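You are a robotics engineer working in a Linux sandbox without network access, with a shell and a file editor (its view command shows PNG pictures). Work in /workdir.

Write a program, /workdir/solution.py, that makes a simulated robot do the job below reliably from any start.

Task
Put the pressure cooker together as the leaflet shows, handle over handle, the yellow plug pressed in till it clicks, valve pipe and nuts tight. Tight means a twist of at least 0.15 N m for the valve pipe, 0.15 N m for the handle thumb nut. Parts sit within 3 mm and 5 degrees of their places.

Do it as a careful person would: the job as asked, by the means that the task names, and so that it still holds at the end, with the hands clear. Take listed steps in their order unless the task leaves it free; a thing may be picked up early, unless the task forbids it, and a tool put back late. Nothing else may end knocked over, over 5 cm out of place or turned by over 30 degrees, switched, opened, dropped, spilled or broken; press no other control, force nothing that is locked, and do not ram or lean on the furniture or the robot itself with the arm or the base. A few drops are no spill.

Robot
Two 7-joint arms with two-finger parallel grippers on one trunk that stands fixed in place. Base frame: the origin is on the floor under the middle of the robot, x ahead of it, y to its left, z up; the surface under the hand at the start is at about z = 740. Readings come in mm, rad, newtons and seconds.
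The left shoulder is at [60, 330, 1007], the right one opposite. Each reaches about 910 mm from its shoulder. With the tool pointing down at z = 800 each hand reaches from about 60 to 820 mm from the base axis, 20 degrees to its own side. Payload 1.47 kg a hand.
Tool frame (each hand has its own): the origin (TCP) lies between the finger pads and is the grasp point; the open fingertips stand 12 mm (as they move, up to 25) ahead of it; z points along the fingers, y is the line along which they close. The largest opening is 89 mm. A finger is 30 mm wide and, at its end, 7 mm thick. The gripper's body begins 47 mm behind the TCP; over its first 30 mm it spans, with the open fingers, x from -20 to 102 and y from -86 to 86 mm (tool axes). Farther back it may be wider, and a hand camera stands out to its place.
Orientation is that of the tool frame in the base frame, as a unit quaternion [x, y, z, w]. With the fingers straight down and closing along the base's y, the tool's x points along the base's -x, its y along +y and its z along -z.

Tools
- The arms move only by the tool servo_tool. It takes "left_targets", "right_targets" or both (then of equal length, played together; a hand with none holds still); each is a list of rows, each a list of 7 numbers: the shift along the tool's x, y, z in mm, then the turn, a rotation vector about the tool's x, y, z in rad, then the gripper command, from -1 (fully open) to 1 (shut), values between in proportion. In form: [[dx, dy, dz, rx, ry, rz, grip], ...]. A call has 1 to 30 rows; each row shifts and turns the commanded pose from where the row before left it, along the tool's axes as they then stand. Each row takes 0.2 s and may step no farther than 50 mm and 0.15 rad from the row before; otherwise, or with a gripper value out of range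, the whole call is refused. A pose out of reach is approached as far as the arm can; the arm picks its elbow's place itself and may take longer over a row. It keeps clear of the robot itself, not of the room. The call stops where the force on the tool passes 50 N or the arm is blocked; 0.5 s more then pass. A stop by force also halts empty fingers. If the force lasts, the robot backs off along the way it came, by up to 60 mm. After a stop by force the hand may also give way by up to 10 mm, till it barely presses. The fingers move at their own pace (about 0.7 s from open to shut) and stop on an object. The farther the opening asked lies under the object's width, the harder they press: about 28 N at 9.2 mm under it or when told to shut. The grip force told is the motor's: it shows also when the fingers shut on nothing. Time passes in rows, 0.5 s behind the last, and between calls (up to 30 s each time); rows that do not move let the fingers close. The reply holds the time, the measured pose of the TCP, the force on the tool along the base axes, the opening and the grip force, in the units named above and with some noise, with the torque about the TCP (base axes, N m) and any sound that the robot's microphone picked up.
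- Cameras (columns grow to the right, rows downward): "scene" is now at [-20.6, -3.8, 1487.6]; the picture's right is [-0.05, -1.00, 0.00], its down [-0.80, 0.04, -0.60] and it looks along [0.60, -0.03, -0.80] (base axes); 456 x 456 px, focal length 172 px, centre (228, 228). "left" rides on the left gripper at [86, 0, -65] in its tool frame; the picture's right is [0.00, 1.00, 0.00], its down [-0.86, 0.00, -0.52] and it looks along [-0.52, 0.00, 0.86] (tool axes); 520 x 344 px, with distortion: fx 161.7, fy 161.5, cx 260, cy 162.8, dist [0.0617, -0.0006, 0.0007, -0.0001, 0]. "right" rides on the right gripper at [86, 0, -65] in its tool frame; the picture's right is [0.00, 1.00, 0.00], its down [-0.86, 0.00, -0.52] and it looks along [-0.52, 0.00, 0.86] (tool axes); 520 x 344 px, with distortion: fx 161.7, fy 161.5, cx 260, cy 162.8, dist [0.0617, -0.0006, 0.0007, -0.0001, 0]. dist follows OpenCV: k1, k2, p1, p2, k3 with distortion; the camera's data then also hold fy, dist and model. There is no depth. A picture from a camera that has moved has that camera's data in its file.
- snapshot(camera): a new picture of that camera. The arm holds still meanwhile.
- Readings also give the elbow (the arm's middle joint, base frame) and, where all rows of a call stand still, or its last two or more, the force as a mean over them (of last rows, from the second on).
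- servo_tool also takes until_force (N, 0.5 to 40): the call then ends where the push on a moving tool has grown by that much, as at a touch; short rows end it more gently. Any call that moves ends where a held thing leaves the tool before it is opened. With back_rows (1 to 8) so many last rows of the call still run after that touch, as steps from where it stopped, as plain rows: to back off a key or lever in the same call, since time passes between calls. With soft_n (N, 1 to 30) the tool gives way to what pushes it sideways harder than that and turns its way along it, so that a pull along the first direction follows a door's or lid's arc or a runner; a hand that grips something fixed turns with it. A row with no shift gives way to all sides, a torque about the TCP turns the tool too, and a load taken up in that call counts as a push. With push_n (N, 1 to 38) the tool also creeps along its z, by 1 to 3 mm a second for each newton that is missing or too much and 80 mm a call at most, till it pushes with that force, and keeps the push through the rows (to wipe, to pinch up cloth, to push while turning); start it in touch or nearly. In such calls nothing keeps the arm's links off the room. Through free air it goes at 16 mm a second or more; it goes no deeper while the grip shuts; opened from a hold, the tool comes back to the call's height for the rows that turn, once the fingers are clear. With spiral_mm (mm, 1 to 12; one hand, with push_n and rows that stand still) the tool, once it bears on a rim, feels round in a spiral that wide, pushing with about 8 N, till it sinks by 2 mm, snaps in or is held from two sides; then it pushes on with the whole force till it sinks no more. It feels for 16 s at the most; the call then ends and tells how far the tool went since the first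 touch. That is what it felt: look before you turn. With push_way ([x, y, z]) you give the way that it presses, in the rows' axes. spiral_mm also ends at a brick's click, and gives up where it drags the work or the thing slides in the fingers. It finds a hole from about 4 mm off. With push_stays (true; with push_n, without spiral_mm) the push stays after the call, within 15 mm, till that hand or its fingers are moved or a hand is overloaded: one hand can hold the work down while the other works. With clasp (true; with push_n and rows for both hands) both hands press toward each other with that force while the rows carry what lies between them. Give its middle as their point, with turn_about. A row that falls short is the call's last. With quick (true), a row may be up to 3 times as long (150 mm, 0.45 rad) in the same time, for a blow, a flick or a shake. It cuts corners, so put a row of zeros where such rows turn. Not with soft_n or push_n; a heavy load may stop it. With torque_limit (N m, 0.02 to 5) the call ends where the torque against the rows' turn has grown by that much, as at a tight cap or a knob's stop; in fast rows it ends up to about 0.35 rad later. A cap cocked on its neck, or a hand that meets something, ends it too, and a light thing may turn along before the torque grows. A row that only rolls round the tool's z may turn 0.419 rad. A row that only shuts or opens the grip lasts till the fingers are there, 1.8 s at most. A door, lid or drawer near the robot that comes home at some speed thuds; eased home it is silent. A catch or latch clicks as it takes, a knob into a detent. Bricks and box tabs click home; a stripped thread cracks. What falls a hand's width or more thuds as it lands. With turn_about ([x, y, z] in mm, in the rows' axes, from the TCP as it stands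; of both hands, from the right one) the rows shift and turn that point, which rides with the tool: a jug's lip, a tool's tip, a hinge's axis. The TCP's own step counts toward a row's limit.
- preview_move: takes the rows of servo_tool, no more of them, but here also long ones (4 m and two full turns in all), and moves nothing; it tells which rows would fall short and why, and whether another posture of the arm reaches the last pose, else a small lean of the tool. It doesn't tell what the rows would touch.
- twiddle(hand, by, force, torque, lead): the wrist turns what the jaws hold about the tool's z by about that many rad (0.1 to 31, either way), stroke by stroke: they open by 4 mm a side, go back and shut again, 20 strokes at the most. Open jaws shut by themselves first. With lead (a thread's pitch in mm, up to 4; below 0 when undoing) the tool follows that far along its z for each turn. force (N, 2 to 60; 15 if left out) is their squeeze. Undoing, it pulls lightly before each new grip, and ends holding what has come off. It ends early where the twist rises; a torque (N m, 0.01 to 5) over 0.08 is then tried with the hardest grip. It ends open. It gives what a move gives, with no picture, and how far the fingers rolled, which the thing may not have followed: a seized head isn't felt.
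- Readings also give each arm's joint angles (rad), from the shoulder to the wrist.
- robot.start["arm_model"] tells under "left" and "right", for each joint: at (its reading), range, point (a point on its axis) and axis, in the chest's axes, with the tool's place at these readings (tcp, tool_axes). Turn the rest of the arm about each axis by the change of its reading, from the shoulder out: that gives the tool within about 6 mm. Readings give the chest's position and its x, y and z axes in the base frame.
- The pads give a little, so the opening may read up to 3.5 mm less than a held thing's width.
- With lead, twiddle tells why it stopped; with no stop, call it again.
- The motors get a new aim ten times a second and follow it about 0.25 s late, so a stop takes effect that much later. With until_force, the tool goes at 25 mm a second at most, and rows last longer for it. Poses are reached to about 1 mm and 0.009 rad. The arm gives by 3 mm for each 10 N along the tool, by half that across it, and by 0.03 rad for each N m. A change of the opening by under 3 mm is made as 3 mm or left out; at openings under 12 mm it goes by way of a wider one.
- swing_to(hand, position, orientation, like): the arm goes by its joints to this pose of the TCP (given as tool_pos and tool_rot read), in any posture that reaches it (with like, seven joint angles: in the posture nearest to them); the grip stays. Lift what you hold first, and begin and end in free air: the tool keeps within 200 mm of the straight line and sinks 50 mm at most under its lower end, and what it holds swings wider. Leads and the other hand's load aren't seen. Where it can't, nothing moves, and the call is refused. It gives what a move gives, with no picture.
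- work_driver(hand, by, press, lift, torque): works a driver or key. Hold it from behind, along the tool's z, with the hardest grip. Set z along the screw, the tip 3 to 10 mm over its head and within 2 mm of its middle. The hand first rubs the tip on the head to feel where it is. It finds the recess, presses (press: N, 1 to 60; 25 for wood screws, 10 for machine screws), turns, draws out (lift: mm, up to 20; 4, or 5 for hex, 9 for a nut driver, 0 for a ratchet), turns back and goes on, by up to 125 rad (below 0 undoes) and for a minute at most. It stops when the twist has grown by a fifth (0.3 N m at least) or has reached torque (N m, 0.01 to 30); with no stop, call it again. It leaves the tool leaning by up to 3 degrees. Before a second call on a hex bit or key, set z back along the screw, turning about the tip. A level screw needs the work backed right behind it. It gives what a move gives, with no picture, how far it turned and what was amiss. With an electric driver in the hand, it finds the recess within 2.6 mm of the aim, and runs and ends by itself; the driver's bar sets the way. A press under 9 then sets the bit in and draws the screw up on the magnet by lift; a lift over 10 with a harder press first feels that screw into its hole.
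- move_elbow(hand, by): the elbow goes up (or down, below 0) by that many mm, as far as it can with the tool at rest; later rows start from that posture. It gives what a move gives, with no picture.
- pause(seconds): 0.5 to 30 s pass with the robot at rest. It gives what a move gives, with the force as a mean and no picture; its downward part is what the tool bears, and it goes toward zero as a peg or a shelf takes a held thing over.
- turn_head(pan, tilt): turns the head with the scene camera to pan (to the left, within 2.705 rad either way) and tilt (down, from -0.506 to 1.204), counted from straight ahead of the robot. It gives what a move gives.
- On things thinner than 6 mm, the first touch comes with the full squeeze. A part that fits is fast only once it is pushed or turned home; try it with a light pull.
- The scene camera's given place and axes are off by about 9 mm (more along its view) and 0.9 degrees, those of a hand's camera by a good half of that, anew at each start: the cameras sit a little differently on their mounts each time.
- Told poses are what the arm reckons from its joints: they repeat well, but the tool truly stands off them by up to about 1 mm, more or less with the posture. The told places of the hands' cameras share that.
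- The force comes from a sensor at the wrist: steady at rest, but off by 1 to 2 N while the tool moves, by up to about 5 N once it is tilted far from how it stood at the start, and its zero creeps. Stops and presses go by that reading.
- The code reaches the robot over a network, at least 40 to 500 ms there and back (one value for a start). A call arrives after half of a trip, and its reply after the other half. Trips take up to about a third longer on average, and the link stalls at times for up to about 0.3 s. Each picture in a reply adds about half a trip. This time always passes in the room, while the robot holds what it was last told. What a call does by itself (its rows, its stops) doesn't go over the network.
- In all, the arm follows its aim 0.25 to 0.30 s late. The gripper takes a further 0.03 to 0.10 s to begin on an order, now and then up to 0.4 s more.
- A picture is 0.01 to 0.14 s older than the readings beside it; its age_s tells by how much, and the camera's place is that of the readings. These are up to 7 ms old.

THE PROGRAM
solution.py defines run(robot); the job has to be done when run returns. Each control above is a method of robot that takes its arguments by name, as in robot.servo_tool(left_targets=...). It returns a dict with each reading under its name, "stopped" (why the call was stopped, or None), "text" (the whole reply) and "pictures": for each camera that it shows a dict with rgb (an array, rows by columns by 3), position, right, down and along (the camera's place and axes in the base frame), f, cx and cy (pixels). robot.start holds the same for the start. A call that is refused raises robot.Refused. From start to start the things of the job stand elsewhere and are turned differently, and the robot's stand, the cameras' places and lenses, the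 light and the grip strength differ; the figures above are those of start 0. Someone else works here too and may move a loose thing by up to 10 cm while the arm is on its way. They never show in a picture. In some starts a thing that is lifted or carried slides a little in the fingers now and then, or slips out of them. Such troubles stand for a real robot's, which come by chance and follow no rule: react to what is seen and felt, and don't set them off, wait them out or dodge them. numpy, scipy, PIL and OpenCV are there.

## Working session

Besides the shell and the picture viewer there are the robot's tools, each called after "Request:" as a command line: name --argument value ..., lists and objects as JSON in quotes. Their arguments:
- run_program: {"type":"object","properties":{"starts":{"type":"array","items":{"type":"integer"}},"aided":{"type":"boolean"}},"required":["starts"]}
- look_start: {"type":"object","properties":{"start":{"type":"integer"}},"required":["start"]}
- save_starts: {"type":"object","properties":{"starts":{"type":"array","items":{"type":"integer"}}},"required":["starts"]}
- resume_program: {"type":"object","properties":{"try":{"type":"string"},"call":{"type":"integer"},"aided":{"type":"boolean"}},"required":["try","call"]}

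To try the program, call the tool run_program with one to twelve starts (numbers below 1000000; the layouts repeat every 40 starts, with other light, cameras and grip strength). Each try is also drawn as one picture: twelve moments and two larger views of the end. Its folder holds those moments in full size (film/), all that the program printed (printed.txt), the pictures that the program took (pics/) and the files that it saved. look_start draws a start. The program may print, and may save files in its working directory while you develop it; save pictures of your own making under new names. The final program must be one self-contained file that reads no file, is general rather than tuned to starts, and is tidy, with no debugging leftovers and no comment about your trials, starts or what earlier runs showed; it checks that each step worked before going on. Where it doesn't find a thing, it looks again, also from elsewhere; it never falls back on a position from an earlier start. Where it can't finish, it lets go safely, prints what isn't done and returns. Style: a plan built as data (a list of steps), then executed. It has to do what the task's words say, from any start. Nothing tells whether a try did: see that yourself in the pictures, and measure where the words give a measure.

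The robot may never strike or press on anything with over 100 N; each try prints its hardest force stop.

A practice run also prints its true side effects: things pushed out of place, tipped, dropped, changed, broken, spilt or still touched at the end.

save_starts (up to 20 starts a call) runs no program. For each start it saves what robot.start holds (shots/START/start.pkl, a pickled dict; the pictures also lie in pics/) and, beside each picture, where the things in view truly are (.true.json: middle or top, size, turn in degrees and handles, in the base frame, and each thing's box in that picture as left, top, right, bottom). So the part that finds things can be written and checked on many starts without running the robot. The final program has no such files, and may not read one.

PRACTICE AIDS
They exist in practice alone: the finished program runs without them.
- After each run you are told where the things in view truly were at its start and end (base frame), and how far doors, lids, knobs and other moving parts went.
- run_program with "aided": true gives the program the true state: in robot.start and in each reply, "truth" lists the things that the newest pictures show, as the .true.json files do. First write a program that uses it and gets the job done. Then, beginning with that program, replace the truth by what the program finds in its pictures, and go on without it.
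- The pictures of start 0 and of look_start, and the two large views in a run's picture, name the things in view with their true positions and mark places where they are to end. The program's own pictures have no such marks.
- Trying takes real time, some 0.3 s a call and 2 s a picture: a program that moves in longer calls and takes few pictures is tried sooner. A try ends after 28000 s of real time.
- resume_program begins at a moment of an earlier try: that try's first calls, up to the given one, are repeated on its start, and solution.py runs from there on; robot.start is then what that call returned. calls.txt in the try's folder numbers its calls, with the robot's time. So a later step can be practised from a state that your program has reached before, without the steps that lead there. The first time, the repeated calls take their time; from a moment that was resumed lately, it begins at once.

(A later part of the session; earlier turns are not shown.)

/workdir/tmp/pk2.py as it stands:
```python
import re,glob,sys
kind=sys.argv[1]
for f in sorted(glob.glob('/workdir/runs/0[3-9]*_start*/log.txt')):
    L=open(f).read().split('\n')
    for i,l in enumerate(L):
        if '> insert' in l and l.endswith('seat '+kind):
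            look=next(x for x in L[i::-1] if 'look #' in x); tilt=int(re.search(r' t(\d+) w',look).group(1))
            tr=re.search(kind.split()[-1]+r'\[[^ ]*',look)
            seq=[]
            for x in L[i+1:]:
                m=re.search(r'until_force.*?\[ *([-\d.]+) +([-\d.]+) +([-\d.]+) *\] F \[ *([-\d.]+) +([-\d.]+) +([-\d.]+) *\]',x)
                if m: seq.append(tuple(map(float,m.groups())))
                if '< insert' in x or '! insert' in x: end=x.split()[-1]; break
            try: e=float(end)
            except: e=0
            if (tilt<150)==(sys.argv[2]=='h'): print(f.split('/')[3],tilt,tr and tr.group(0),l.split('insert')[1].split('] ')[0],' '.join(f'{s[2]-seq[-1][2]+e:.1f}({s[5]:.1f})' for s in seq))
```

Request:
run_program --starts '[13,24,37,20,87,116,91,115]' --aided true

```text
start 13: the program ran to its end; ended at 612 s after 377 calls; force stops 0; side effects: none; picture: runs/062_start13/film.png
truly, at the start (base frame, mm): small pressure cooker pot middle [637.0, 28.0, 805.0], turned -160.0 degrees; lid gasket middle [665.0, -285.0, 756.0], turned -90.0 degrees; small pressure cooker lid middle [655.0, 331.0, 767.0], turned -177.0 degrees; valve washer middle [690.0, -250.0, 753.0], turned -90.0 degrees; valve weight middle [498.0, -371.0, 757.0], turned -60.0 degrees; lid handle middle [504.0, 323.0, 753.0], turned -87.0 degrees; safety plug middle [522.0, -239.0, 752.0], turned -63.0 degrees; valve pipe middle [685.0, -320.0, 759.0], turned -90.0 degrees; handle thumb nut middle [469.0, -219.0, 752.0], turned -111.0 degrees; handle thumb nut middle [544.0, -327.0, 752.0], turned 18.0 degrees; beige tray middle [615.0, -285.0, 746.0], turned -90.0 degrees
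truly, at the end (base frame, mm): small pressure cooker pot middle [508.0, 41.0, 805.0], turned 121.0 degrees; small pressure cooker lid middle [532.0, 1.0, 877.0], turned 120.0 degrees; valve washer middle [543.0, -19.0, 890.0], turned -91.0 degrees; valve weight middle [498.0, -371.0, 757.0], turned -60.0 degrees; lid handle middle [504.0, 323.0, 753.0], turned -87.0 degrees; safety plug middle [569.0, -62.0, 884.0], turned -160.0 degrees; valve pipe middle [543.0, -19.0, 907.0], turned 43.0 degrees; handle thumb nut middle [469.0, -219.0, 752.0], turned -111.0 degrees; handle thumb nut middle [544.0, -327.0, 752.0], turned 18.0 degrees; beige tray middle [615.0, -285.0, 746.0], turned -90.0 degrees; brown tray middle [628.0, 330.0, 746.0], turned -87.0 degrees
The plug is home, and its click was heard.
The valve pipe has taken a twist of 0.23 N m.
The pressure cooker is put together.

start 24: the program ran to its end; ended at 685 s after 471 calls; force stops 0; side effects: none; picture: runs/062_start24/film.png
truly, at the start (base frame, mm): small pressure cooker pot middle [593.0, 19.0, 805.0], turned 35.0 degrees; lid gasket middle [665.0, -285.0, 756.0], turned -90.0 degrees; small pressure cooker lid middle [650.0, 381.0, 767.0], turned -173.0 degrees; valve washer middle [690.0, -250.0, 753.0], turned -90.0 degrees; valve weight middle [625.0, -285.0, 757.0], turned -90.0 degrees; lid handle middle [485.0, 325.0, 753.0], turned -82.0 degrees; safety plug middle [517.0, -244.0, 752.0], turned 8.0 degrees; valve pipe middle [685.0, -320.0, 759.0], turned -90.0 degrees; handle thumb nut middle [498.0, -184.0, 752.0], turned 63.0 degrees; handle thumb nut middle [508.0, -323.0, 752.0], turned -3.0 degrees; beige tray middle [615.0, -285.0, 746.0],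 turned -90.0 degrees; brown tray middle [624.0, 378.0, 746.0], turned -83.0 degrees
truly, at the end (base frame, mm): small pressure cooker pot middle [506.0, 41.0, 805.0], turned 121.0 degrees; small pressure cooker lid middle [530.0, 1.0, 877.0], turned 119.0 degrees; valve washer middle [541.0, -19.0, 890.0], turned -94.0 degrees; valve weight middle [625.0, -285.0, 757.0], turned -90.0 degrees; lid handle middle [485.0, 325.0, 753.0], turned -82.0 degrees; safety plug middle [565.0, -63.0, 884.0], turned -140.0 degrees; valve pipe middle [541.0, -19.0, 907.0], turned 41.0 degrees; handle thumb nut middle [508.0, -323.0, 752.0], turned -3.0 degrees; beige tray middle [615.0, -285.0, 746.0], turned -90.0 degrees; brown tray middle [624.0, 378.0, 746.0], turned -83.0 degrees
The plug is home, and its click was heard.
The valve pipe has taken a twist of 0.25 N m.
The pressure cooker is put together.

start 37: the program ran to its end; ended at 564 s after 385 calls; force stops 0; side effects: none; picture: runs/062_start37/film.png
truly, at the start (base frame, mm): small pressure cooker pot middle [711.0, 82.0, 805.0], turned -4.0 degrees; lid gasket middle [665.0, -285.0, 756.0], turned -90.0 degrees; small pressure cooker lid middle [660.0, 347.0, 767.0], turned -179.0 degrees; valve washer middle [690.0, -250.0, 753.0], turned -90.0 degrees; valve weight middle [625.0, -285.0, 757.0], turned -90.0 degrees; lid handle middle [509.0, 345.0, 753.0], turned -89.0 degrees; safety plug middle [547.0, -254.0, 752.0], turned 179.0 degrees; valve pipe middle [685.0, -320.0, 759.0], turned -90.0 degrees; handle thumb nut middle [474.0, -290.0, 752.0], turned -3.0 degrees; handle thumb nut middle [542.0, -323.0, 752.0], turned -164.0 degrees; beige tray middle [615.0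, -285.0, 746.0], turned -90.0 degrees
truly, at the end (base frame, mm): small pressure cooker pot middle [506.0, 41.0, 805.0], turned 120.0 degrees; small pressure cooker lid middle [531.0, 3.0, 877.0], turned 119.0 degrees; valve washer middle [542.0, -17.0, 890.0], turned -92.0 degrees; valve weight middle [625.0, -285.0, 757.0], turned -90.0 degrees; lid handle middle [509.0, 345.0, 753.0], turned -89.0 degrees; safety plug middle [567.0, -61.0, 884.0], turned -141.0 degrees; valve pipe middle [542.0, -17.0, 907.0], turned 41.0 degrees; handle thumb nut middle [474.0, -290.0, 752.0], turned -3.0 degrees; handle thumb nut middle [542.0, -323.0, 752.0], turned -164.0 degrees; beige tray middle [615.0, -285.0, 746.0], turned -90.0 degrees; brown tray middle [634.0, 347.0, 746.0], turned -89.0 degrees
The plug is home, and its click was heard.
The valve pipe has taken a twist of 0.26 N m.
The pressure cooker is put together.

start 20: the program ran to its end; ended at 843 s after 563 calls; force stops 0; side effects: none; picture: runs/062_start20/film.png
truly, at the start (base frame, mm): small pressure cooker pot middle [636.0, 90.0, 805.0], turned 178.0 degrees; lid gasket middle [665.0, -235.0, 756.0], turned -90.0 degrees; small pressure cooker lid middle [669.0, 369.0, 767.0], turned 57.0 degrees; valve washer middle [690.0, -200.0, 753.0], turned -90.0 degrees; valve weight middle [625.0, -235.0, 757.0], turned -90.0 degrees; lid handle middle [480.0, 395.0, 753.0], turned -101.0 degrees; safety plug middle [519.0, -185.0, 752.0], turned 65.0 degrees; valve pipe middle [685.0, -270.0, 759.0], turned -90.0 degrees; handle thumb nut middle [479.0, -286.0, 752.0], turned -81.0 degrees; handle thumb nut middle [523.0, -316.0, 752.0], turned 126.0 degrees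; brown tray middle [603.0, 372.0, 746.0], turned -101.0 degrees; beige tray middle [615.0, -235.0, 746.0], turned -90.0 degrees
truly, at the end (base frame, mm): small pressure cooker pot middle [509.0, 50.0, 805.0], turned 122.0 degrees; small pressure cooker lid middle [534.0, 8.0, 877.0], turned 120.0 degrees; valve washer middle [546.0, -12.0, 890.0], turned -90.0 degrees; valve weight middle [625.0, -235.0, 757.0], turned -90.0 degrees; lid handle middle [480.0, 395.0, 753.0], turned -101.0 degrees; safety plug middle [571.0, -55.0, 884.0], turned -129.0 degrees; valve pipe middle [546.0, -12.0, 907.0], turned 41.0 degrees; handle thumb nut middle [479.0, -286.0, 752.0], turned -81.0 degrees; handle thumb nut middle [523.0, -316.0, 752.0], turned 126.0 degrees; beige tray middle [615.0, -235.0, 746.0], turned -90.0 degrees; brown tray middle [603.0, 372.0, 746.0], turned -101.0 degrees
set the plug in its socket: the right arm fell short
set the plug in its socket: the right arm fell short
The plug is home, and its click was heard.
The valve pipe has taken a twist of 0.27 N m.
The pressure cooker is put together.

start 87: the program ran to its end; ended at 586 s after 398 calls; force stops 0; side effects: none; picture: runs/062_start87/film.png
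truly, at the start (base frame, mm): small pressure cooker pot middle [674.0, -9.0, 805.0], turned -15.0 degrees; lid gasket middle [715.0, -335.0, 756.0], turned -90.0 degrees; small pressure cooker lid middle [694.0, 282.0, 767.0], turned 179.0 degrees; valve washer middle [740.0, -300.0, 753.0], turned -90.0 degrees; valve weight middle [675.0, -335.0, 757.0], turned -90.0 degrees; lid handle middle [542.0, 284.0, 753.0], turned -91.0 degrees; safety plug middle [561.0, -358.0, 752.0], turned -177.0 degrees; valve pipe middle [825.0, -194.0, 751.0], turned -154.0 degrees; handle thumb nut middle [534.0, -183.0, 748.0], turned 26.0 degrees; handle thumb nut middle [560.0, -395.0, 752.0], turned -90.0 degrees
truly, at the end (base frame, mm): small pressure cooker pot middle [521.0, 40.0, 805.0], turned 120.0 degrees; small pressure cooker lid middle [544.0, 0.0, 877.0], turned 119.0 degrees; valve washer middle [555.0, -20.0, 890.0], turned -91.0 degrees; valve weight middle [683.0, -391.0, 757.0], turned -94.0 degrees; lid handle middle [542.0, 284.0, 753.0], turned -91.0 degrees; safety plug middle [579.0, -64.0, 884.0], turned -164.0 degrees; valve pipe middle [555.0, -20.0, 907.0], turned -148.0 degrees; handle thumb nut middle [534.0, -183.0, 748.0], turned 26.0 degrees; handle thumb nut middle [560.0, -395.0, 752.0], turned -90.0 degrees; brown tray middle [667.0, 283.0, 746.0], turned -91.0 degrees; beige tray middle [665.0, -335.0, 746.0], turned -90.0 degrees
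The plug is home, and its click was heard.
The valve pipe has taken a twist of 0.26 N m.
The pressure cooker is put together.

start 116: the program ran to its end; ended at 735 s after 443 calls; force stops 0; side effects: none; picture: runs/062_start116/film.png
truly, at the start (base frame, mm): small pressure cooker pot middle [643.0, 12.0, 805.0], turned -159.0 degrees; lid gasket middle [665.0, -285.0, 756.0], turned -90.0 degrees; small pressure cooker lid middle [656.0, 378.0, 767.0], turned -170.0 degrees; valve washer middle [690.0, -250.0, 753.0], turned -90.0 degrees; valve weight middle [625.0, -285.0, 757.0], turned -90.0 degrees; lid handle middle [507.0, 351.0, 753.0], turned -80.0 degrees; safety plug middle [542.0, -247.0, 752.0], turned -95.0 degrees; valve pipe middle [795.0, -298.0, 751.0], turned -25.0 degrees; handle thumb nut middle [464.0, -287.0, 752.0], turned -95.0 degrees; handle thumb nut middle [510.0, -345.0, 752.0], turned -90.0 degrees; beige tray middle [615.0, -285.0, 746.0], turned -90.0 degrees
truly, at the end (base frame, mm): small pressure cooker pot middle [509.0, 41.0, 805.0], turned 121.0 degrees; small pressure cooker lid middle [531.0, 0.0, 877.0], turned 120.0 degrees; valve washer middle [543.0, -20.0, 890.0], turned -91.0 degrees; valve weight middle [626.0, -286.0, 757.0], turned -90.0 degrees; lid handle middle [507.0, 351.0, 753.0], turned -80.0 degrees; safety plug middle [568.0, -63.0, 884.0], turned -163.0 degrees; valve pipe middle [543.0, -20.0, 907.0], turned -163.0 degrees; handle thumb nut middle [465.0, -287.0, 752.0], turned -95.0 degrees; handle thumb nut middle [511.0, -345.0, 752.0], turned -90.0 degrees; beige tray middle [616.0, -286.0, 746.0], turned -90.0 degrees; brown tray middle [630.0, 373.0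, 746.0], turned -80.0 degrees
The plug is home, and its click was heard.
The valve pipe has taken a twist of 0.25 N m.
The pressure cooker is put together.

start 91: the program ran to its end; ended at 686 s after 422 calls; force stops 0; side effects: none; picture: runs/062_start91/film.png
truly, at the start (base frame, mm): small pressure cooker pot middle [639.0, 62.0, 805.0], turned -29.0 degrees; lid gasket middle [665.0, -285.0, 756.0], turned -90.0 degrees; small pressure cooker lid middle [648.0, 377.0, 767.0], turned -179.0 degrees; valve washer middle [690.0, -250.0, 753.0], turned -90.0 degrees; valve weight middle [625.0, -285.0, 757.0], turned -90.0 degrees; lid handle middle [497.0, 375.0, 753.0], turned -89.0 degrees; safety plug middle [534.0, -311.0, 752.0], turned -123.0 degrees; valve pipe middle [829.0, -345.0, 751.0], turned 37.0 degrees; handle thumb nut middle [464.0, -335.0, 752.0], turned -132.0 degrees; handle thumb nut middle [501.0, -247.0, 752.0], turned -101.0 degrees; beige tray middle [615.0, -285.0, 746.0], turned -90.0 degrees
truly, at the end (base frame, mm): small pressure cooker pot middle [512.0, 45.0, 805.0], turned 119.0 degrees; small pressure cooker lid middle [534.0, 6.0, 877.0], turned 118.0 degrees; valve washer middle [545.0, -14.0, 890.0], turned -116.0 degrees; valve weight middle [633.0, -284.0, 757.0], turned -90.0 degrees; lid handle middle [497.0, 375.0, 753.0], turned -89.0 degrees; safety plug middle [569.0, -58.0, 884.0], turned -163.0 degrees; valve pipe middle [545.0, -14.0, 907.0], turned -160.0 degrees; handle thumb nut middle [472.0, -334.0, 752.0], turned -132.0 degrees; handle thumb nut middle [509.0, -246.0, 752.0], turned -101.0 degrees; brown tray middle [622.0, 376.0, 746.0], turned -89.0 degrees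; beige tray middle [623.0, -284.0, 746.0], turned -90.0 degrees
The plug is home, and its click was heard.
The valve pipe has taken a twist of 0.28 N m.
The pressure cooker is put together.

start 115: the program ran to its end; ended at 587 s after 368 calls; force stops 0; side effects: none; picture: runs/062_start115/film.png
truly, at the start (base frame, mm): small pressure cooker pot middle [681.0, -73.0, 805.0], turned 175.0 degrees; lid gasket middle [665.0, -335.0, 756.0], turned -90.0 degrees; small pressure cooker lid middle [694.0, 295.0, 767.0], turned -30.0 degrees; valve washer middle [690.0, -300.0, 753.0], turned -90.0 degrees; valve weight middle [625.0, -335.0, 757.0], turned -90.0 degrees; lid handle middle [499.0, 372.0, 753.0], turned 76.0 degrees; safety plug middle [551.0, -320.0, 752.0], turned -92.0 degrees; valve pipe middle [685.0, -370.0, 759.0], turned -90.0 degrees; handle thumb nut middle [472.0, -292.0, 752.0], turned -64.0 degrees; handle thumb nut middle [510.0, -395.0, 752.0], turned -90.0 degrees; beige tray middle [615.0, -335.0, 746.0], turned -90.0 degrees
truly, at the end (base frame, mm): small pressure cooker pot middle [506.0, 42.0, 805.0], turned 122.0 degrees; small pressure cooker lid middle [532.0, 2.0, 877.0], turned 120.0 degrees; valve washer middle [544.0, -18.0, 890.0], turned -110.0 degrees; valve weight middle [625.0, -335.0, 757.0], turned -90.0 degrees; lid handle middle [499.0, 372.0, 753.0], turned 76.0 degrees; safety plug middle [569.0, -61.0, 884.0], turned -163.0 degrees; valve pipe middle [544.0, -18.0, 907.0], turned 50.0 degrees; handle thumb nut middle [472.0, -292.0, 752.0], turned -64.0 degrees; handle thumb nut middle [510.0, -395.0, 752.0], turned -90.0 degrees; brown tray middle [610.0, 305.0,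 746.0], turned -103.0 degrees; beige tray middle [615.0, -335.0, 746.0], turned -90.0 degrees
The plug is home, and its click was heard.
The valve pipe has taken a twist of 0.26 N m.
The pressure cooker is put together.
```

```bash
cd /workdir && ls && cat build.sh && wc -l src/*.py && awk 'length>120' src/[a-z]_*.py | head; python3 tmp/pk2.py plug h | grep ^062; python3 tmp/pk2.py "valve pipe" h | grep ^062
```

```text
__pycache__
build.sh
dev.py
lg.sh
lib0.py
mont.py
pics
runs
shots
solution.py
src
start0
tmp
truthlib.py
vis0.py
#!/bin/bash
# usage: build.sh [test file]
cd /workdir; cat src/[a-z]_*.py > solution.py; if [ -n "$1" ]; then cat src/dbg.py "$1" >> solution.py; fi; python3 -m py_compile solution.py
    86 src/a_head.py
   236 src/b_solids.py
   185 src/c_view.py
    72 src/d_ring.py
   107 src/dbg.py
   218 src/e_find.py
   191 src/m_arm.py
   287 src/n_bench.py
   310 src/o_hands.py
   431 src/p_steps.py
    50 src/z_plan.py
  2173 total
062_start115 98 plug[564,-63,907]y-161t3  [566.5, -62.3, 874.6 0.9(5.7)
062_start116 98 plug[566,-63,907]y-162t0  [566.2, -63.0, 874.6 4.1(0.7) 3.7(0.2) -0.5(5.3)
062_start13 98 plug[567,-61,907]y-160t1  [567.7, -62.4, 874.6 0.1(5.3)
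062_start20 98 plug[571,-54,907]y-129t1  [566.5, -52.3, 874.6 6.5(1.9) 6.5(1.4) 6.5(1.8) 6.4(2.0) 6.3(1.7) 5.6(1.1) 6.4(1.9) 6.7(1.2) 5.9(1.1) 5.7(2.5) 6.3(1.5) 5.1(1.2) 4.0(0.8) -0.3(5.6)
062_start24 97 plug[565,-63,909]y-139t1  [565.0, -63.9, 874.6 5.3(0.5) 5.5(0.9) 5.8(1.2) 5.6(0.7) 4.6(0.4) 4.7(0.5) 3.7(0.3) 4.2(0.7) 3.9(1.1) -0.9(3.3)
062_start37 98 plug[565,-61,907]y-141t0  [564.5, -61.9, 874.6 6.0(0.3) 7.1(0.0) 6.3(-0.2) 0.5(5.2)
062_start87 98 plug[576,-63,906]y-163t1  [577.5, -63.0, 874.6 1.8(0.4)
062_start91 98 plug[564,-61,906]y-163t0  [564.1, -60.9, 874.6 6.1(-2.1) 5.8(-2.4) 1.2(-0.9)
062_start116 98 pipe[542,-20,929]y-165t1  [543.3, -20.0, 891.9 5.5(1.3)
062_start87 98 pipe[555,-19,930]y-149t1  [554.9, -19.1, 891.9 5.4(0.7)
062_start91 98 pipe[545,-16,929]y-163t2  [544.8, -15.5, 891.9 4.9(-1.8)
```

```bash
cd /workdir && cat lg.sh; ls -d */ | head -30; ls runs 2>/dev/null | tail -12
```

```text
#!/bin/bash
# lg.sh run start from to [grep -v pattern]
sed -n "/$3/,/$4/p" /workdir/runs/$(printf %03d $1)_start$2/log.txt | grep -v "${5:-^$}" | sed -e 's/stopped in row \([0-9]*\) ([a-z]* hand): the \([a-z]*\).*\(HEARD.*\)/S\1 \2 \3/; s/stopped in row \([0-9]*\) ([a-z]* hand): the \([a-z]*\).*/S\1 \2/; s/  */ /g; s/, /,/g; s/{}//; s/until_force/uf/; s/torque_limit/tl/;'"s/'//g" | cut -c1-${W:-170}
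__pycache__/
pics/
runs/
shots/
src/
start0/
tmp/
059_start98
059_start99
060_start87
061_start97
062_start115
062_start116
062_start13
062_start20
062_start24
062_start37
062_start87
062_start91
```

```bash
cd /workdir && cat src/o_hands.py
```

```text
# ---------------------------------------------------------------- taking things up and setting them down

HOVER = 32.0
PECKS = 24
OVER_RIM = TABLE + TRAY_RIM + 1.3
MEETING = vec(470, 0, 1130)
HEAD_DOWN = -0.35  # the upward part of a part's axis below which it has to be turned first
SPOTS = np.array([(x, y, 0) for x, y in product(np.arange(-4, 4.1, 0.2), repeat=2)])

Grip = namedtuple("Grip", "pose opening width")
Load = namedtuple("Load", "arm thing grip held")


def tips_at(p, axes, width):
    """The tool pose with these axes that has the middle of the fingertips at p, when they hold this width."""
    return Pose(p - axes[:, 2] * tip_length(width), axes)


def ready_grips(thing):
    """Grips on a small part from which it can be set on its seat: they leave its lower end free."""
    kind, axis = thing.kind, thing.pose.R[:, 2]
    if axis[2] < HEAD_DOWN:
        return []
    if is_lying(thing):
        lean = rad(8)
        across = unit(Z - axis * axis[2])
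        tips = thing.pose @ (Z * (kind.hold + FINGER)) + across * (FINGER * np.sin(lean) - kind.body.outer)
        poses = [tips_at(tips, pointing_down(heading(-axis), np.arcsin(axis[2]) - lean), kind.width)]
    else:
        poses = [tips_at(thing.pose @ (Z * kind.hold), pointing_down(yaw), kind.width) for yaw in degrees(0, 345, 15)]
    return [Grip(pose, kind.width + room, kind.width) for pose in poses for room in (16, 9)]


def laying_axes(thing, grip):
    """The tool's axes for laying the part down from this grip: as it was or, if head down, nearly on its side."""
    if thing.pose.R[2, 2] > HEAD_DOWN:
        return grip.pose.R
    x, _, z = grip.pose.R.T @ thing.pose.R[:, 2]
    lean = np.arctan(z / (x or 1e-9))
    return pointing_down(0, lean - rad(16) * (lean > rad(45)))


def spare_grips(thing, rim_way):
    """Grips on a small part that are only good for laying it elsewhere: leaning, off-centre, or over the tray's rim."""
    kind, lying, grips = thing.kind, is_lying(thing), []
    centre = thing.pose @ (Z * (kind.body.low + kind.body.high) / 2)
    floor = (thing.pose @ wireframe(kind.solids))[:, 2].min()
    for turned, lean, cant, side, z in product(degrees(0, 330, 90 if lying else 30), degrees(-24, 24, 12),
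                                               degrees(-20, 20, 20) if lying else [0], (-10, 0, 10), (floor, OVER_RIM)):
        axes = pointing_down((heading(thing.pose.R[:, 2]) if lying else rim_way) + turned, lean) @ turn(X * cant)
        endwise = lying and abs(np.sin(turned)) > 0.5
        width, p = (kind.height, thing.middle) if endwise else (kind.width, centre)
        aside = vec(p[0], p[1], z + FINGER * abs(np.sin(lean))) + side * unit(axes[:, 0] * (1, 1, 0))
        tips = aside + Z * (width / 2 + 12) * abs(np.sin(cant))
        tips += axes[:, 1] * ((p - tips) @ axes[:, 1])
        deep = (tips - centre) @ axes[:, 2] > 0.7
        if side * lean >= 0 and deep and not (endwise and (cant or kind is PIPE)):
            grips.append(Grip(tips_at(tips, axes, width), width + 10, width))
    return [grip for grip in grips if -0.45 < laying_axes(thing, grip)[2, 0] < 0.8]


def likeliest_spot(misses, seat):
    """Where the seat most likely is, after these contacts: at none of them, but nearer to those that went deeper."""
    away = norm(SPOTS[:, None, :2] - misses[:, :2], axis=2)
    higher = misses[:, 2] - seat.mouth + np.maximum(seat.funnel - away, 0)
    common = higher.sum(1) / (len(misses) + 0.15)
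    odds = (1 - 0.95 * np.exp(-(away / seat.play) ** 4)) * (0.05 + np.exp(-2.5 * (higher - common[:, None]) ** 2))
    return SPOTS[np.argmax(np.log(odds).sum(1) - norm(SPOTS, axis=1) - np.abs(common))]


class Hands(Bench):
    """The bench, with ways to take things up and to set them down."""

    def grip_merit(self, arm, thing, grip):
        """How good the grip is: roomy, wide open and not far rolled. Below zero it has no room."""
        on_stand = thing.kind is WASHER and thing.pose.p[2] > TABLE + TRAY_FLOOR + 1
        if on_stand and abs(np.sin(2 * (grip.pose.yaw - self.one(RESTS).pose.yaw))) > 0.28:
            return -1  # the fingers would ride up on the stand's corners
        merit = self.fitness(arm, grip.pose, grip.opening, thing)
        if merit > 0 and not on_stand:
            merit = min(merit, self.fitness(arm, grip.pose, grip.width, thing) + 1)
        return merit if merit < 0 else (min(merit, 6) + 0.2 * min(grip.opening - grip.width, 16)
                                        + 1 + np.cos(grip.pose.yaw) + 20 * (1 - grip.pose.R[2, 2]))

    def grip_for(self, arm, thing, grips, move):
        """The grip that has most room both where the thing lies and where the move takes it."""
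        def merit(grip):
            there = self.fitness(arm, move @ grip.pose, grip.opening, thing)
            return min(self.grip_merit(arm, thing, grip), 2 * there) * (1 + 0.001 * there)

        return best(grips, merit, f"there is no room to take the {thing.kind.name}")

    def check_place(self, view, thing, within):
        """See that the thing has not been moved, unless it was doubted here before and then found here again."""
        if thing.kind in SMALL and thing.pose.R[2, 2] > -0.9:
            there = coverage(view, thing.kind, thing.pose) > 0.5
        else:
            there = self.track(view, Thing(thing.kind, thing.pose, thing.mounted)) < within
        if not there and all(apart(thing.middle, place) > 3 for place in self.doubted):
            self.doubted.append(thing.middle)
            raise Trouble(f"the {thing.kind.name} is no longer where it was seen")

    def take(self, arm, thing, grip):
        """Close the hand on the thing. Returns the thing's pose in the tool frame."""
        arm.set_opening(grip.opening)
        self.travel(arm, grip.pose.shifted(Z * HOVER))
        self.check_place(arm.look(), thing, max(4.5, 0.3 * (grip.opening - grip.width)))
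        arm.touch(-Z * (HOVER - 3), 5, 5)
        if arm.tool.p[2] > grip.pose.p[2] + 6:
            self.barred.append(grip.pose)
            raise Trouble(f"the fingers met something on their way to the {thing.kind.name}")
        arm.settle(grip.pose.shifted(Z * 3), 0.4 if thing.kind in SMALL else 1.0)
        if is_lying(thing) or thing.kind is WASHER:
            arm.touch(-Z * 6, 3)  # down to the floor, or past the washer's underside
        else:
            arm.touch(-Z * 3, 4)
        arm.set_opening(0)
        if abs(arm.opening - grip.width) > 2.5:
            self.barred.append(grip.pose)
            raise Trouble(f"the fingers missed the {thing.kind.name}")
        held = arm.tool.inverse() @ thing.pose
        return held.shifted((grip.pose.inverse() @ thing.pose).p[1] * Y - held.p[1] * Y)

    def pick(self, arm, thing, grip):
        """Take the thing and lift it clear."""
        self.load = Load(arm, thing, grip, self.take(arm, thing, grip))
        self.things.remove(thing)
        arm.move(arm.aim.shifted(Z * 25), step=10)
        self.check_load()

    def is_held(self):
        return self.load.arm.opening > self.load.grip.width - 2.5

    def check_load(self):
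        if not self.is_held():
            raise Trouble(f"the {self.load.thing.kind.name} slipped out of the fingers")

    def note_slide(self, view):
        """Correct how a large thing sits in the fingers, where the view shows that it has slid."""
        arm, thing, grip, held = self.load
        tool, pads, pts = arm.tool, Z * 18, wireframe(thing.solids)
        starts = [tool @ Pose(pads + Z * z, turn(Y * angle)) @ Pose(-pads) @ held
                  for z, angle in product((0, 4, 8), (0, -0.08, 0.08))]
        fits = [fit([view], thing.solids, start, IN_FINGERS, (3, 2, 1.3), axes=tool.R, pivot=held.inverse() @ pads)
                for start in starts]
        pose, share = max(fits, key=lambda found: found[1] + 0.04 * (found is fits[0]))
        if share > 0.5 and norm(pose @ pts - tool @ held @ pts, axis=1).max() > 4:
            self.load = Load(arm, thing, grip, tool.inverse() @ pose)

    def carry(self, pose, to):
        """Bring what is held to pose, over the thing to, and see that both are as they should be."""
        arm, thing, _, held = self.load
        self.travel(arm, pose @ held.inverse())
        self.check_load()
        view = arm.look()
        if thing.kind in (LID, HANDLE):
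            self.note_slide(view)
        view.covers.append((thing.solids, pose))
        if thing.kind is not LID:
            self.check_place(view, to, 9)

    def let_go(self, arm, opening):
        self.load = None
        arm.set_opening(opening)
        arm.move(arm.aim.shifted(Z * 30), step=15)

    def lay_down(self, pose):
        """Set what is held down at pose."""
        arm, thing, grip, held = self.load
        self.travel(arm, (pose @ held.inverse()).shifted(Z * 15))
        arm.touch(-Z * 20, 3)
        self.things.append(Thing(thing.kind, pose, thing.mounted))
        self.let_go(arm, grip.opening)

    def hand_over(self, held):
        """Pass what is held to the other hand, which comes from the far side and is to have it at the pose held."""
        giver, thing, grip, _ = self.load
        taker = self.other_arm(giver)
        self.travel(giver, Pose(MEETING, pointing_down(taker.sense * np.pi / 2, np.pi / 2)))
        self.note_slide(giver.look())
        goal = giver.tool @ self.load.held @ held.inverse()
        taker.set_opening(grip.opening + 14)
        self.travel(taker, goal @ Pose(-Z * 200), alone=False)
        taker.move(goal @ Pose(-Z * 45))
        if taker.touch(goal.p - taker.aim.p, 6, 5):
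            raise Trouble(f"the fingers met something on their way to the {thing.kind.name}")
        taker.set_opening(0)
        if abs(taker.opening - grip.width) > 2.5:
            raise Trouble(f"the fingers missed the {thing.kind.name}")
        self.load = Load(taker, thing, grip, held)
        giver.set_opening(grip.opening + 14)
        giver.move(giver.aim @ Pose(-Z * 200))
        self.park(giver)

    def drag(self, thing, grips, goal):
        """Slide the thing to goal, by the best of the grips, which are given in its own frame."""
        start = thing.pose
        angle = wrap(goal.yaw - start.yaw)
        angles = [angle] + [angle - np.sign(angle) * 2 * np.pi] * (abs(angle) > 2.4)

        def way(angle, count):
            return [upright(start.p + share * (goal.p - start.p), start.yaw + share * angle)
                    for share in np.linspace(0, 1, count)]

        def merit(option):
            arm, grip, angle = option
            poses = [pose @ grip.pose for pose in way(angle, 9)]
            rolls = np.unwrap([arm.roll(pose) for pose in poses])
            slack = min(arm.slack(pose.shifted(Z * HOVER)) for pose in poses)
            room = min(20 * (MOST_ROLL - np.abs(rolls).max()), slack / 3)
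            return room if room < 0 else min(room, 12) + 6 * (grip.width > 20) + (arm is self.arms["right"])

        options = list(product(self.arms.values(), grips, angles))
        arm, grip, angle = best(options, merit, f"the {thing.kind.name} is out of reach")
        self.take(arm, thing, grip._replace(pose=start @ grip.pose))
        held = thing.pose.inverse() @ arm.aim
        arm.follow([pose @ held for pose in way(angle, int(max(apart(goal.p, start.p) / 10, abs(angle) / 0.06)) + 3)])
        end = arm.tool @ held.inverse()
        thing.pose = upright((*end.p[:2], start.p[2]), end.yaw)
        self.let_go(arm, grip.opening)

    def free_grips(self, arm, thing, grips):
        """Those of the grips that have room and have not failed before, the roomiest first."""
        merits = np.array([-1 if self.is_barred(grip.pose) else self.grip_merit(arm, thing, grip) for grip in grips])
        return [grips[k] for k in np.argsort(-merits) if merits[k] > 0]

    def laying_place(self, arm, thing, grip):
        """The pose in which to lay a small part down from this grip, so that a ready grip has room; or None."""
        tray, held = self.one(TRAYS[0]).pose, grip.pose.inverse() @ thing.pose
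        rest = resting(thing.kind, laying_axes(thing, grip) @ held.R)
        poses = [upright(tray @ vec(x, y, TRAY_FLOOR), yaw) @ rest
                 for x, y, yaw in product(range(-120, 71, 38), (-66, -22, 22, 66), degrees(0, 330, 30))]
        others = [other for other in self.all_of(*SMALL) if other is not thing]

        def merit(pose):
            laid, tool = Thing(thing.kind, pose), pose @ held.inverse()
            ready = min(ready_grips(laid), key=lambda ready: abs(arm.roll(ready.pose)))
            if (max(abs(arm.roll(ready.pose)) + 0.5, abs(arm.roll(tool))) > MOST_ROLL
                    or any(apart(other.middle, laid.middle) < 45 for other in others)):
                return -1
            room = min(self.fitness(arm, tool, grip.opening, thing),
                       self.fitness(arm, ready.pose, ready.opening, thing))
            return room * (2 - abs(arm.roll(ready.pose)) / 3 - apart(laid.middle, thing.middle) / 1000)

        pose = max(poses, key=merit)
        return pose if merit(pose) > 0 else None

    def make_room(self, arm, thing):
        """Shift the part or, where the fingers do not get at it, one of its neighbours."""
        near = [other for other in self.all_of(*SMALL) if apart(other.middle, thing.middle) < 75]
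        for other in sorted(near, key=lambda other: apart(other.middle, thing.middle)):
            other = other if other is thing else self.inspect(arm, other)
            grips = spare_grips(other, self.one(TRAYS[0]).pose.yaw) if other else []
            for grip in self.free_grips(arm, other, grips)[:3]:
                pose = self.laying_place(arm, other, grip)
                if pose:
                    self.pick(arm, other, grip)
                    return self.lay_down(pose)
        self.barred.clear()
        raise Trouble(f"the fingers do not get at the {thing.kind.name}")

    def fetch(self, kind):
        """Take up a small part of this kind."""
        for _ in range(6):
            thing = self.find(kind)
            arm = self.nearest_arm(thing.middle)
            grips = self.free_grips(arm, thing, ready_grips(thing))
            if grips:
                return self.pick(arm, thing, grips[0])
            self.make_room(arm, thing)
        raise Trouble(f"the {kind.name} could not be taken up")

    def insert(self, pose, seat):
        """Lower what is held to pose, trying the likeliest spots round about till it has entered the seat.

        A part that has slid in the fingers meets the seat's mouth sooner, so the highest contact marks the mouth.
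        """
        arm, goal = self.load.arm, pose @ self.load.held.inverse()
        push = seat.push + 2 * (goal.R[2, 2] > -0.8)  # a level hand moves less smoothly
        contacts, drift, mouth, height = np.zeros((0, 3)), np.zeros(3), seat.mouth, seat.mouth + 6
        for _ in range(PECKS):
            spot = likeliest_spot(contacts[contacts[:, 2] >= mouth - seat.entry], seat)
            arm.settle(goal.shifted(spot - drift + Z * height), 0.3)
            arm.touch(-Z * (height + 3), push)
            arm.rest()
            self.check_load()
            off = arm.tool.p - goal.p
            if off[2] < mouth - seat.entry:
                return off[2]
            drift = np.clip(drift + 0.7 * (off - spot) * (1, 1, 0), -2, 2)
            contacts = np.vstack([contacts, off])
            mouth = max(mouth, off[2] - 1)
            height = max(off[2] + 5, mouth + 2.5)
            arm.move(arm.aim.shifted(Z * (height - off[2])))
        raise Trouble(f"the {seat.kind.name} did not go on its seat")

    def back_off(self):
        """Put back what is held, and bring both hands into free air."""
        for arm in self.arms.values():
            arm.aim = arm.tool
        if self.load and self.is_held() and not self.load.arm.touch(Z * 20, 12, 4):
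            self.lay_down(self.load.thing.pose)
        self.load = None
        for arm in self.arms.values():
            if arm.grip > 0.9:
                arm.set_opening(min(arm.opening + 12, FULL_OPENING))
            if arm.aim.p[2] < 960:
                arm.approach(arm.aim.shifted(Z * 50 - arm.aim.R[:, 2] * 30 * (arm.aim.R[2, 2] < -0.5)), step=20)
```

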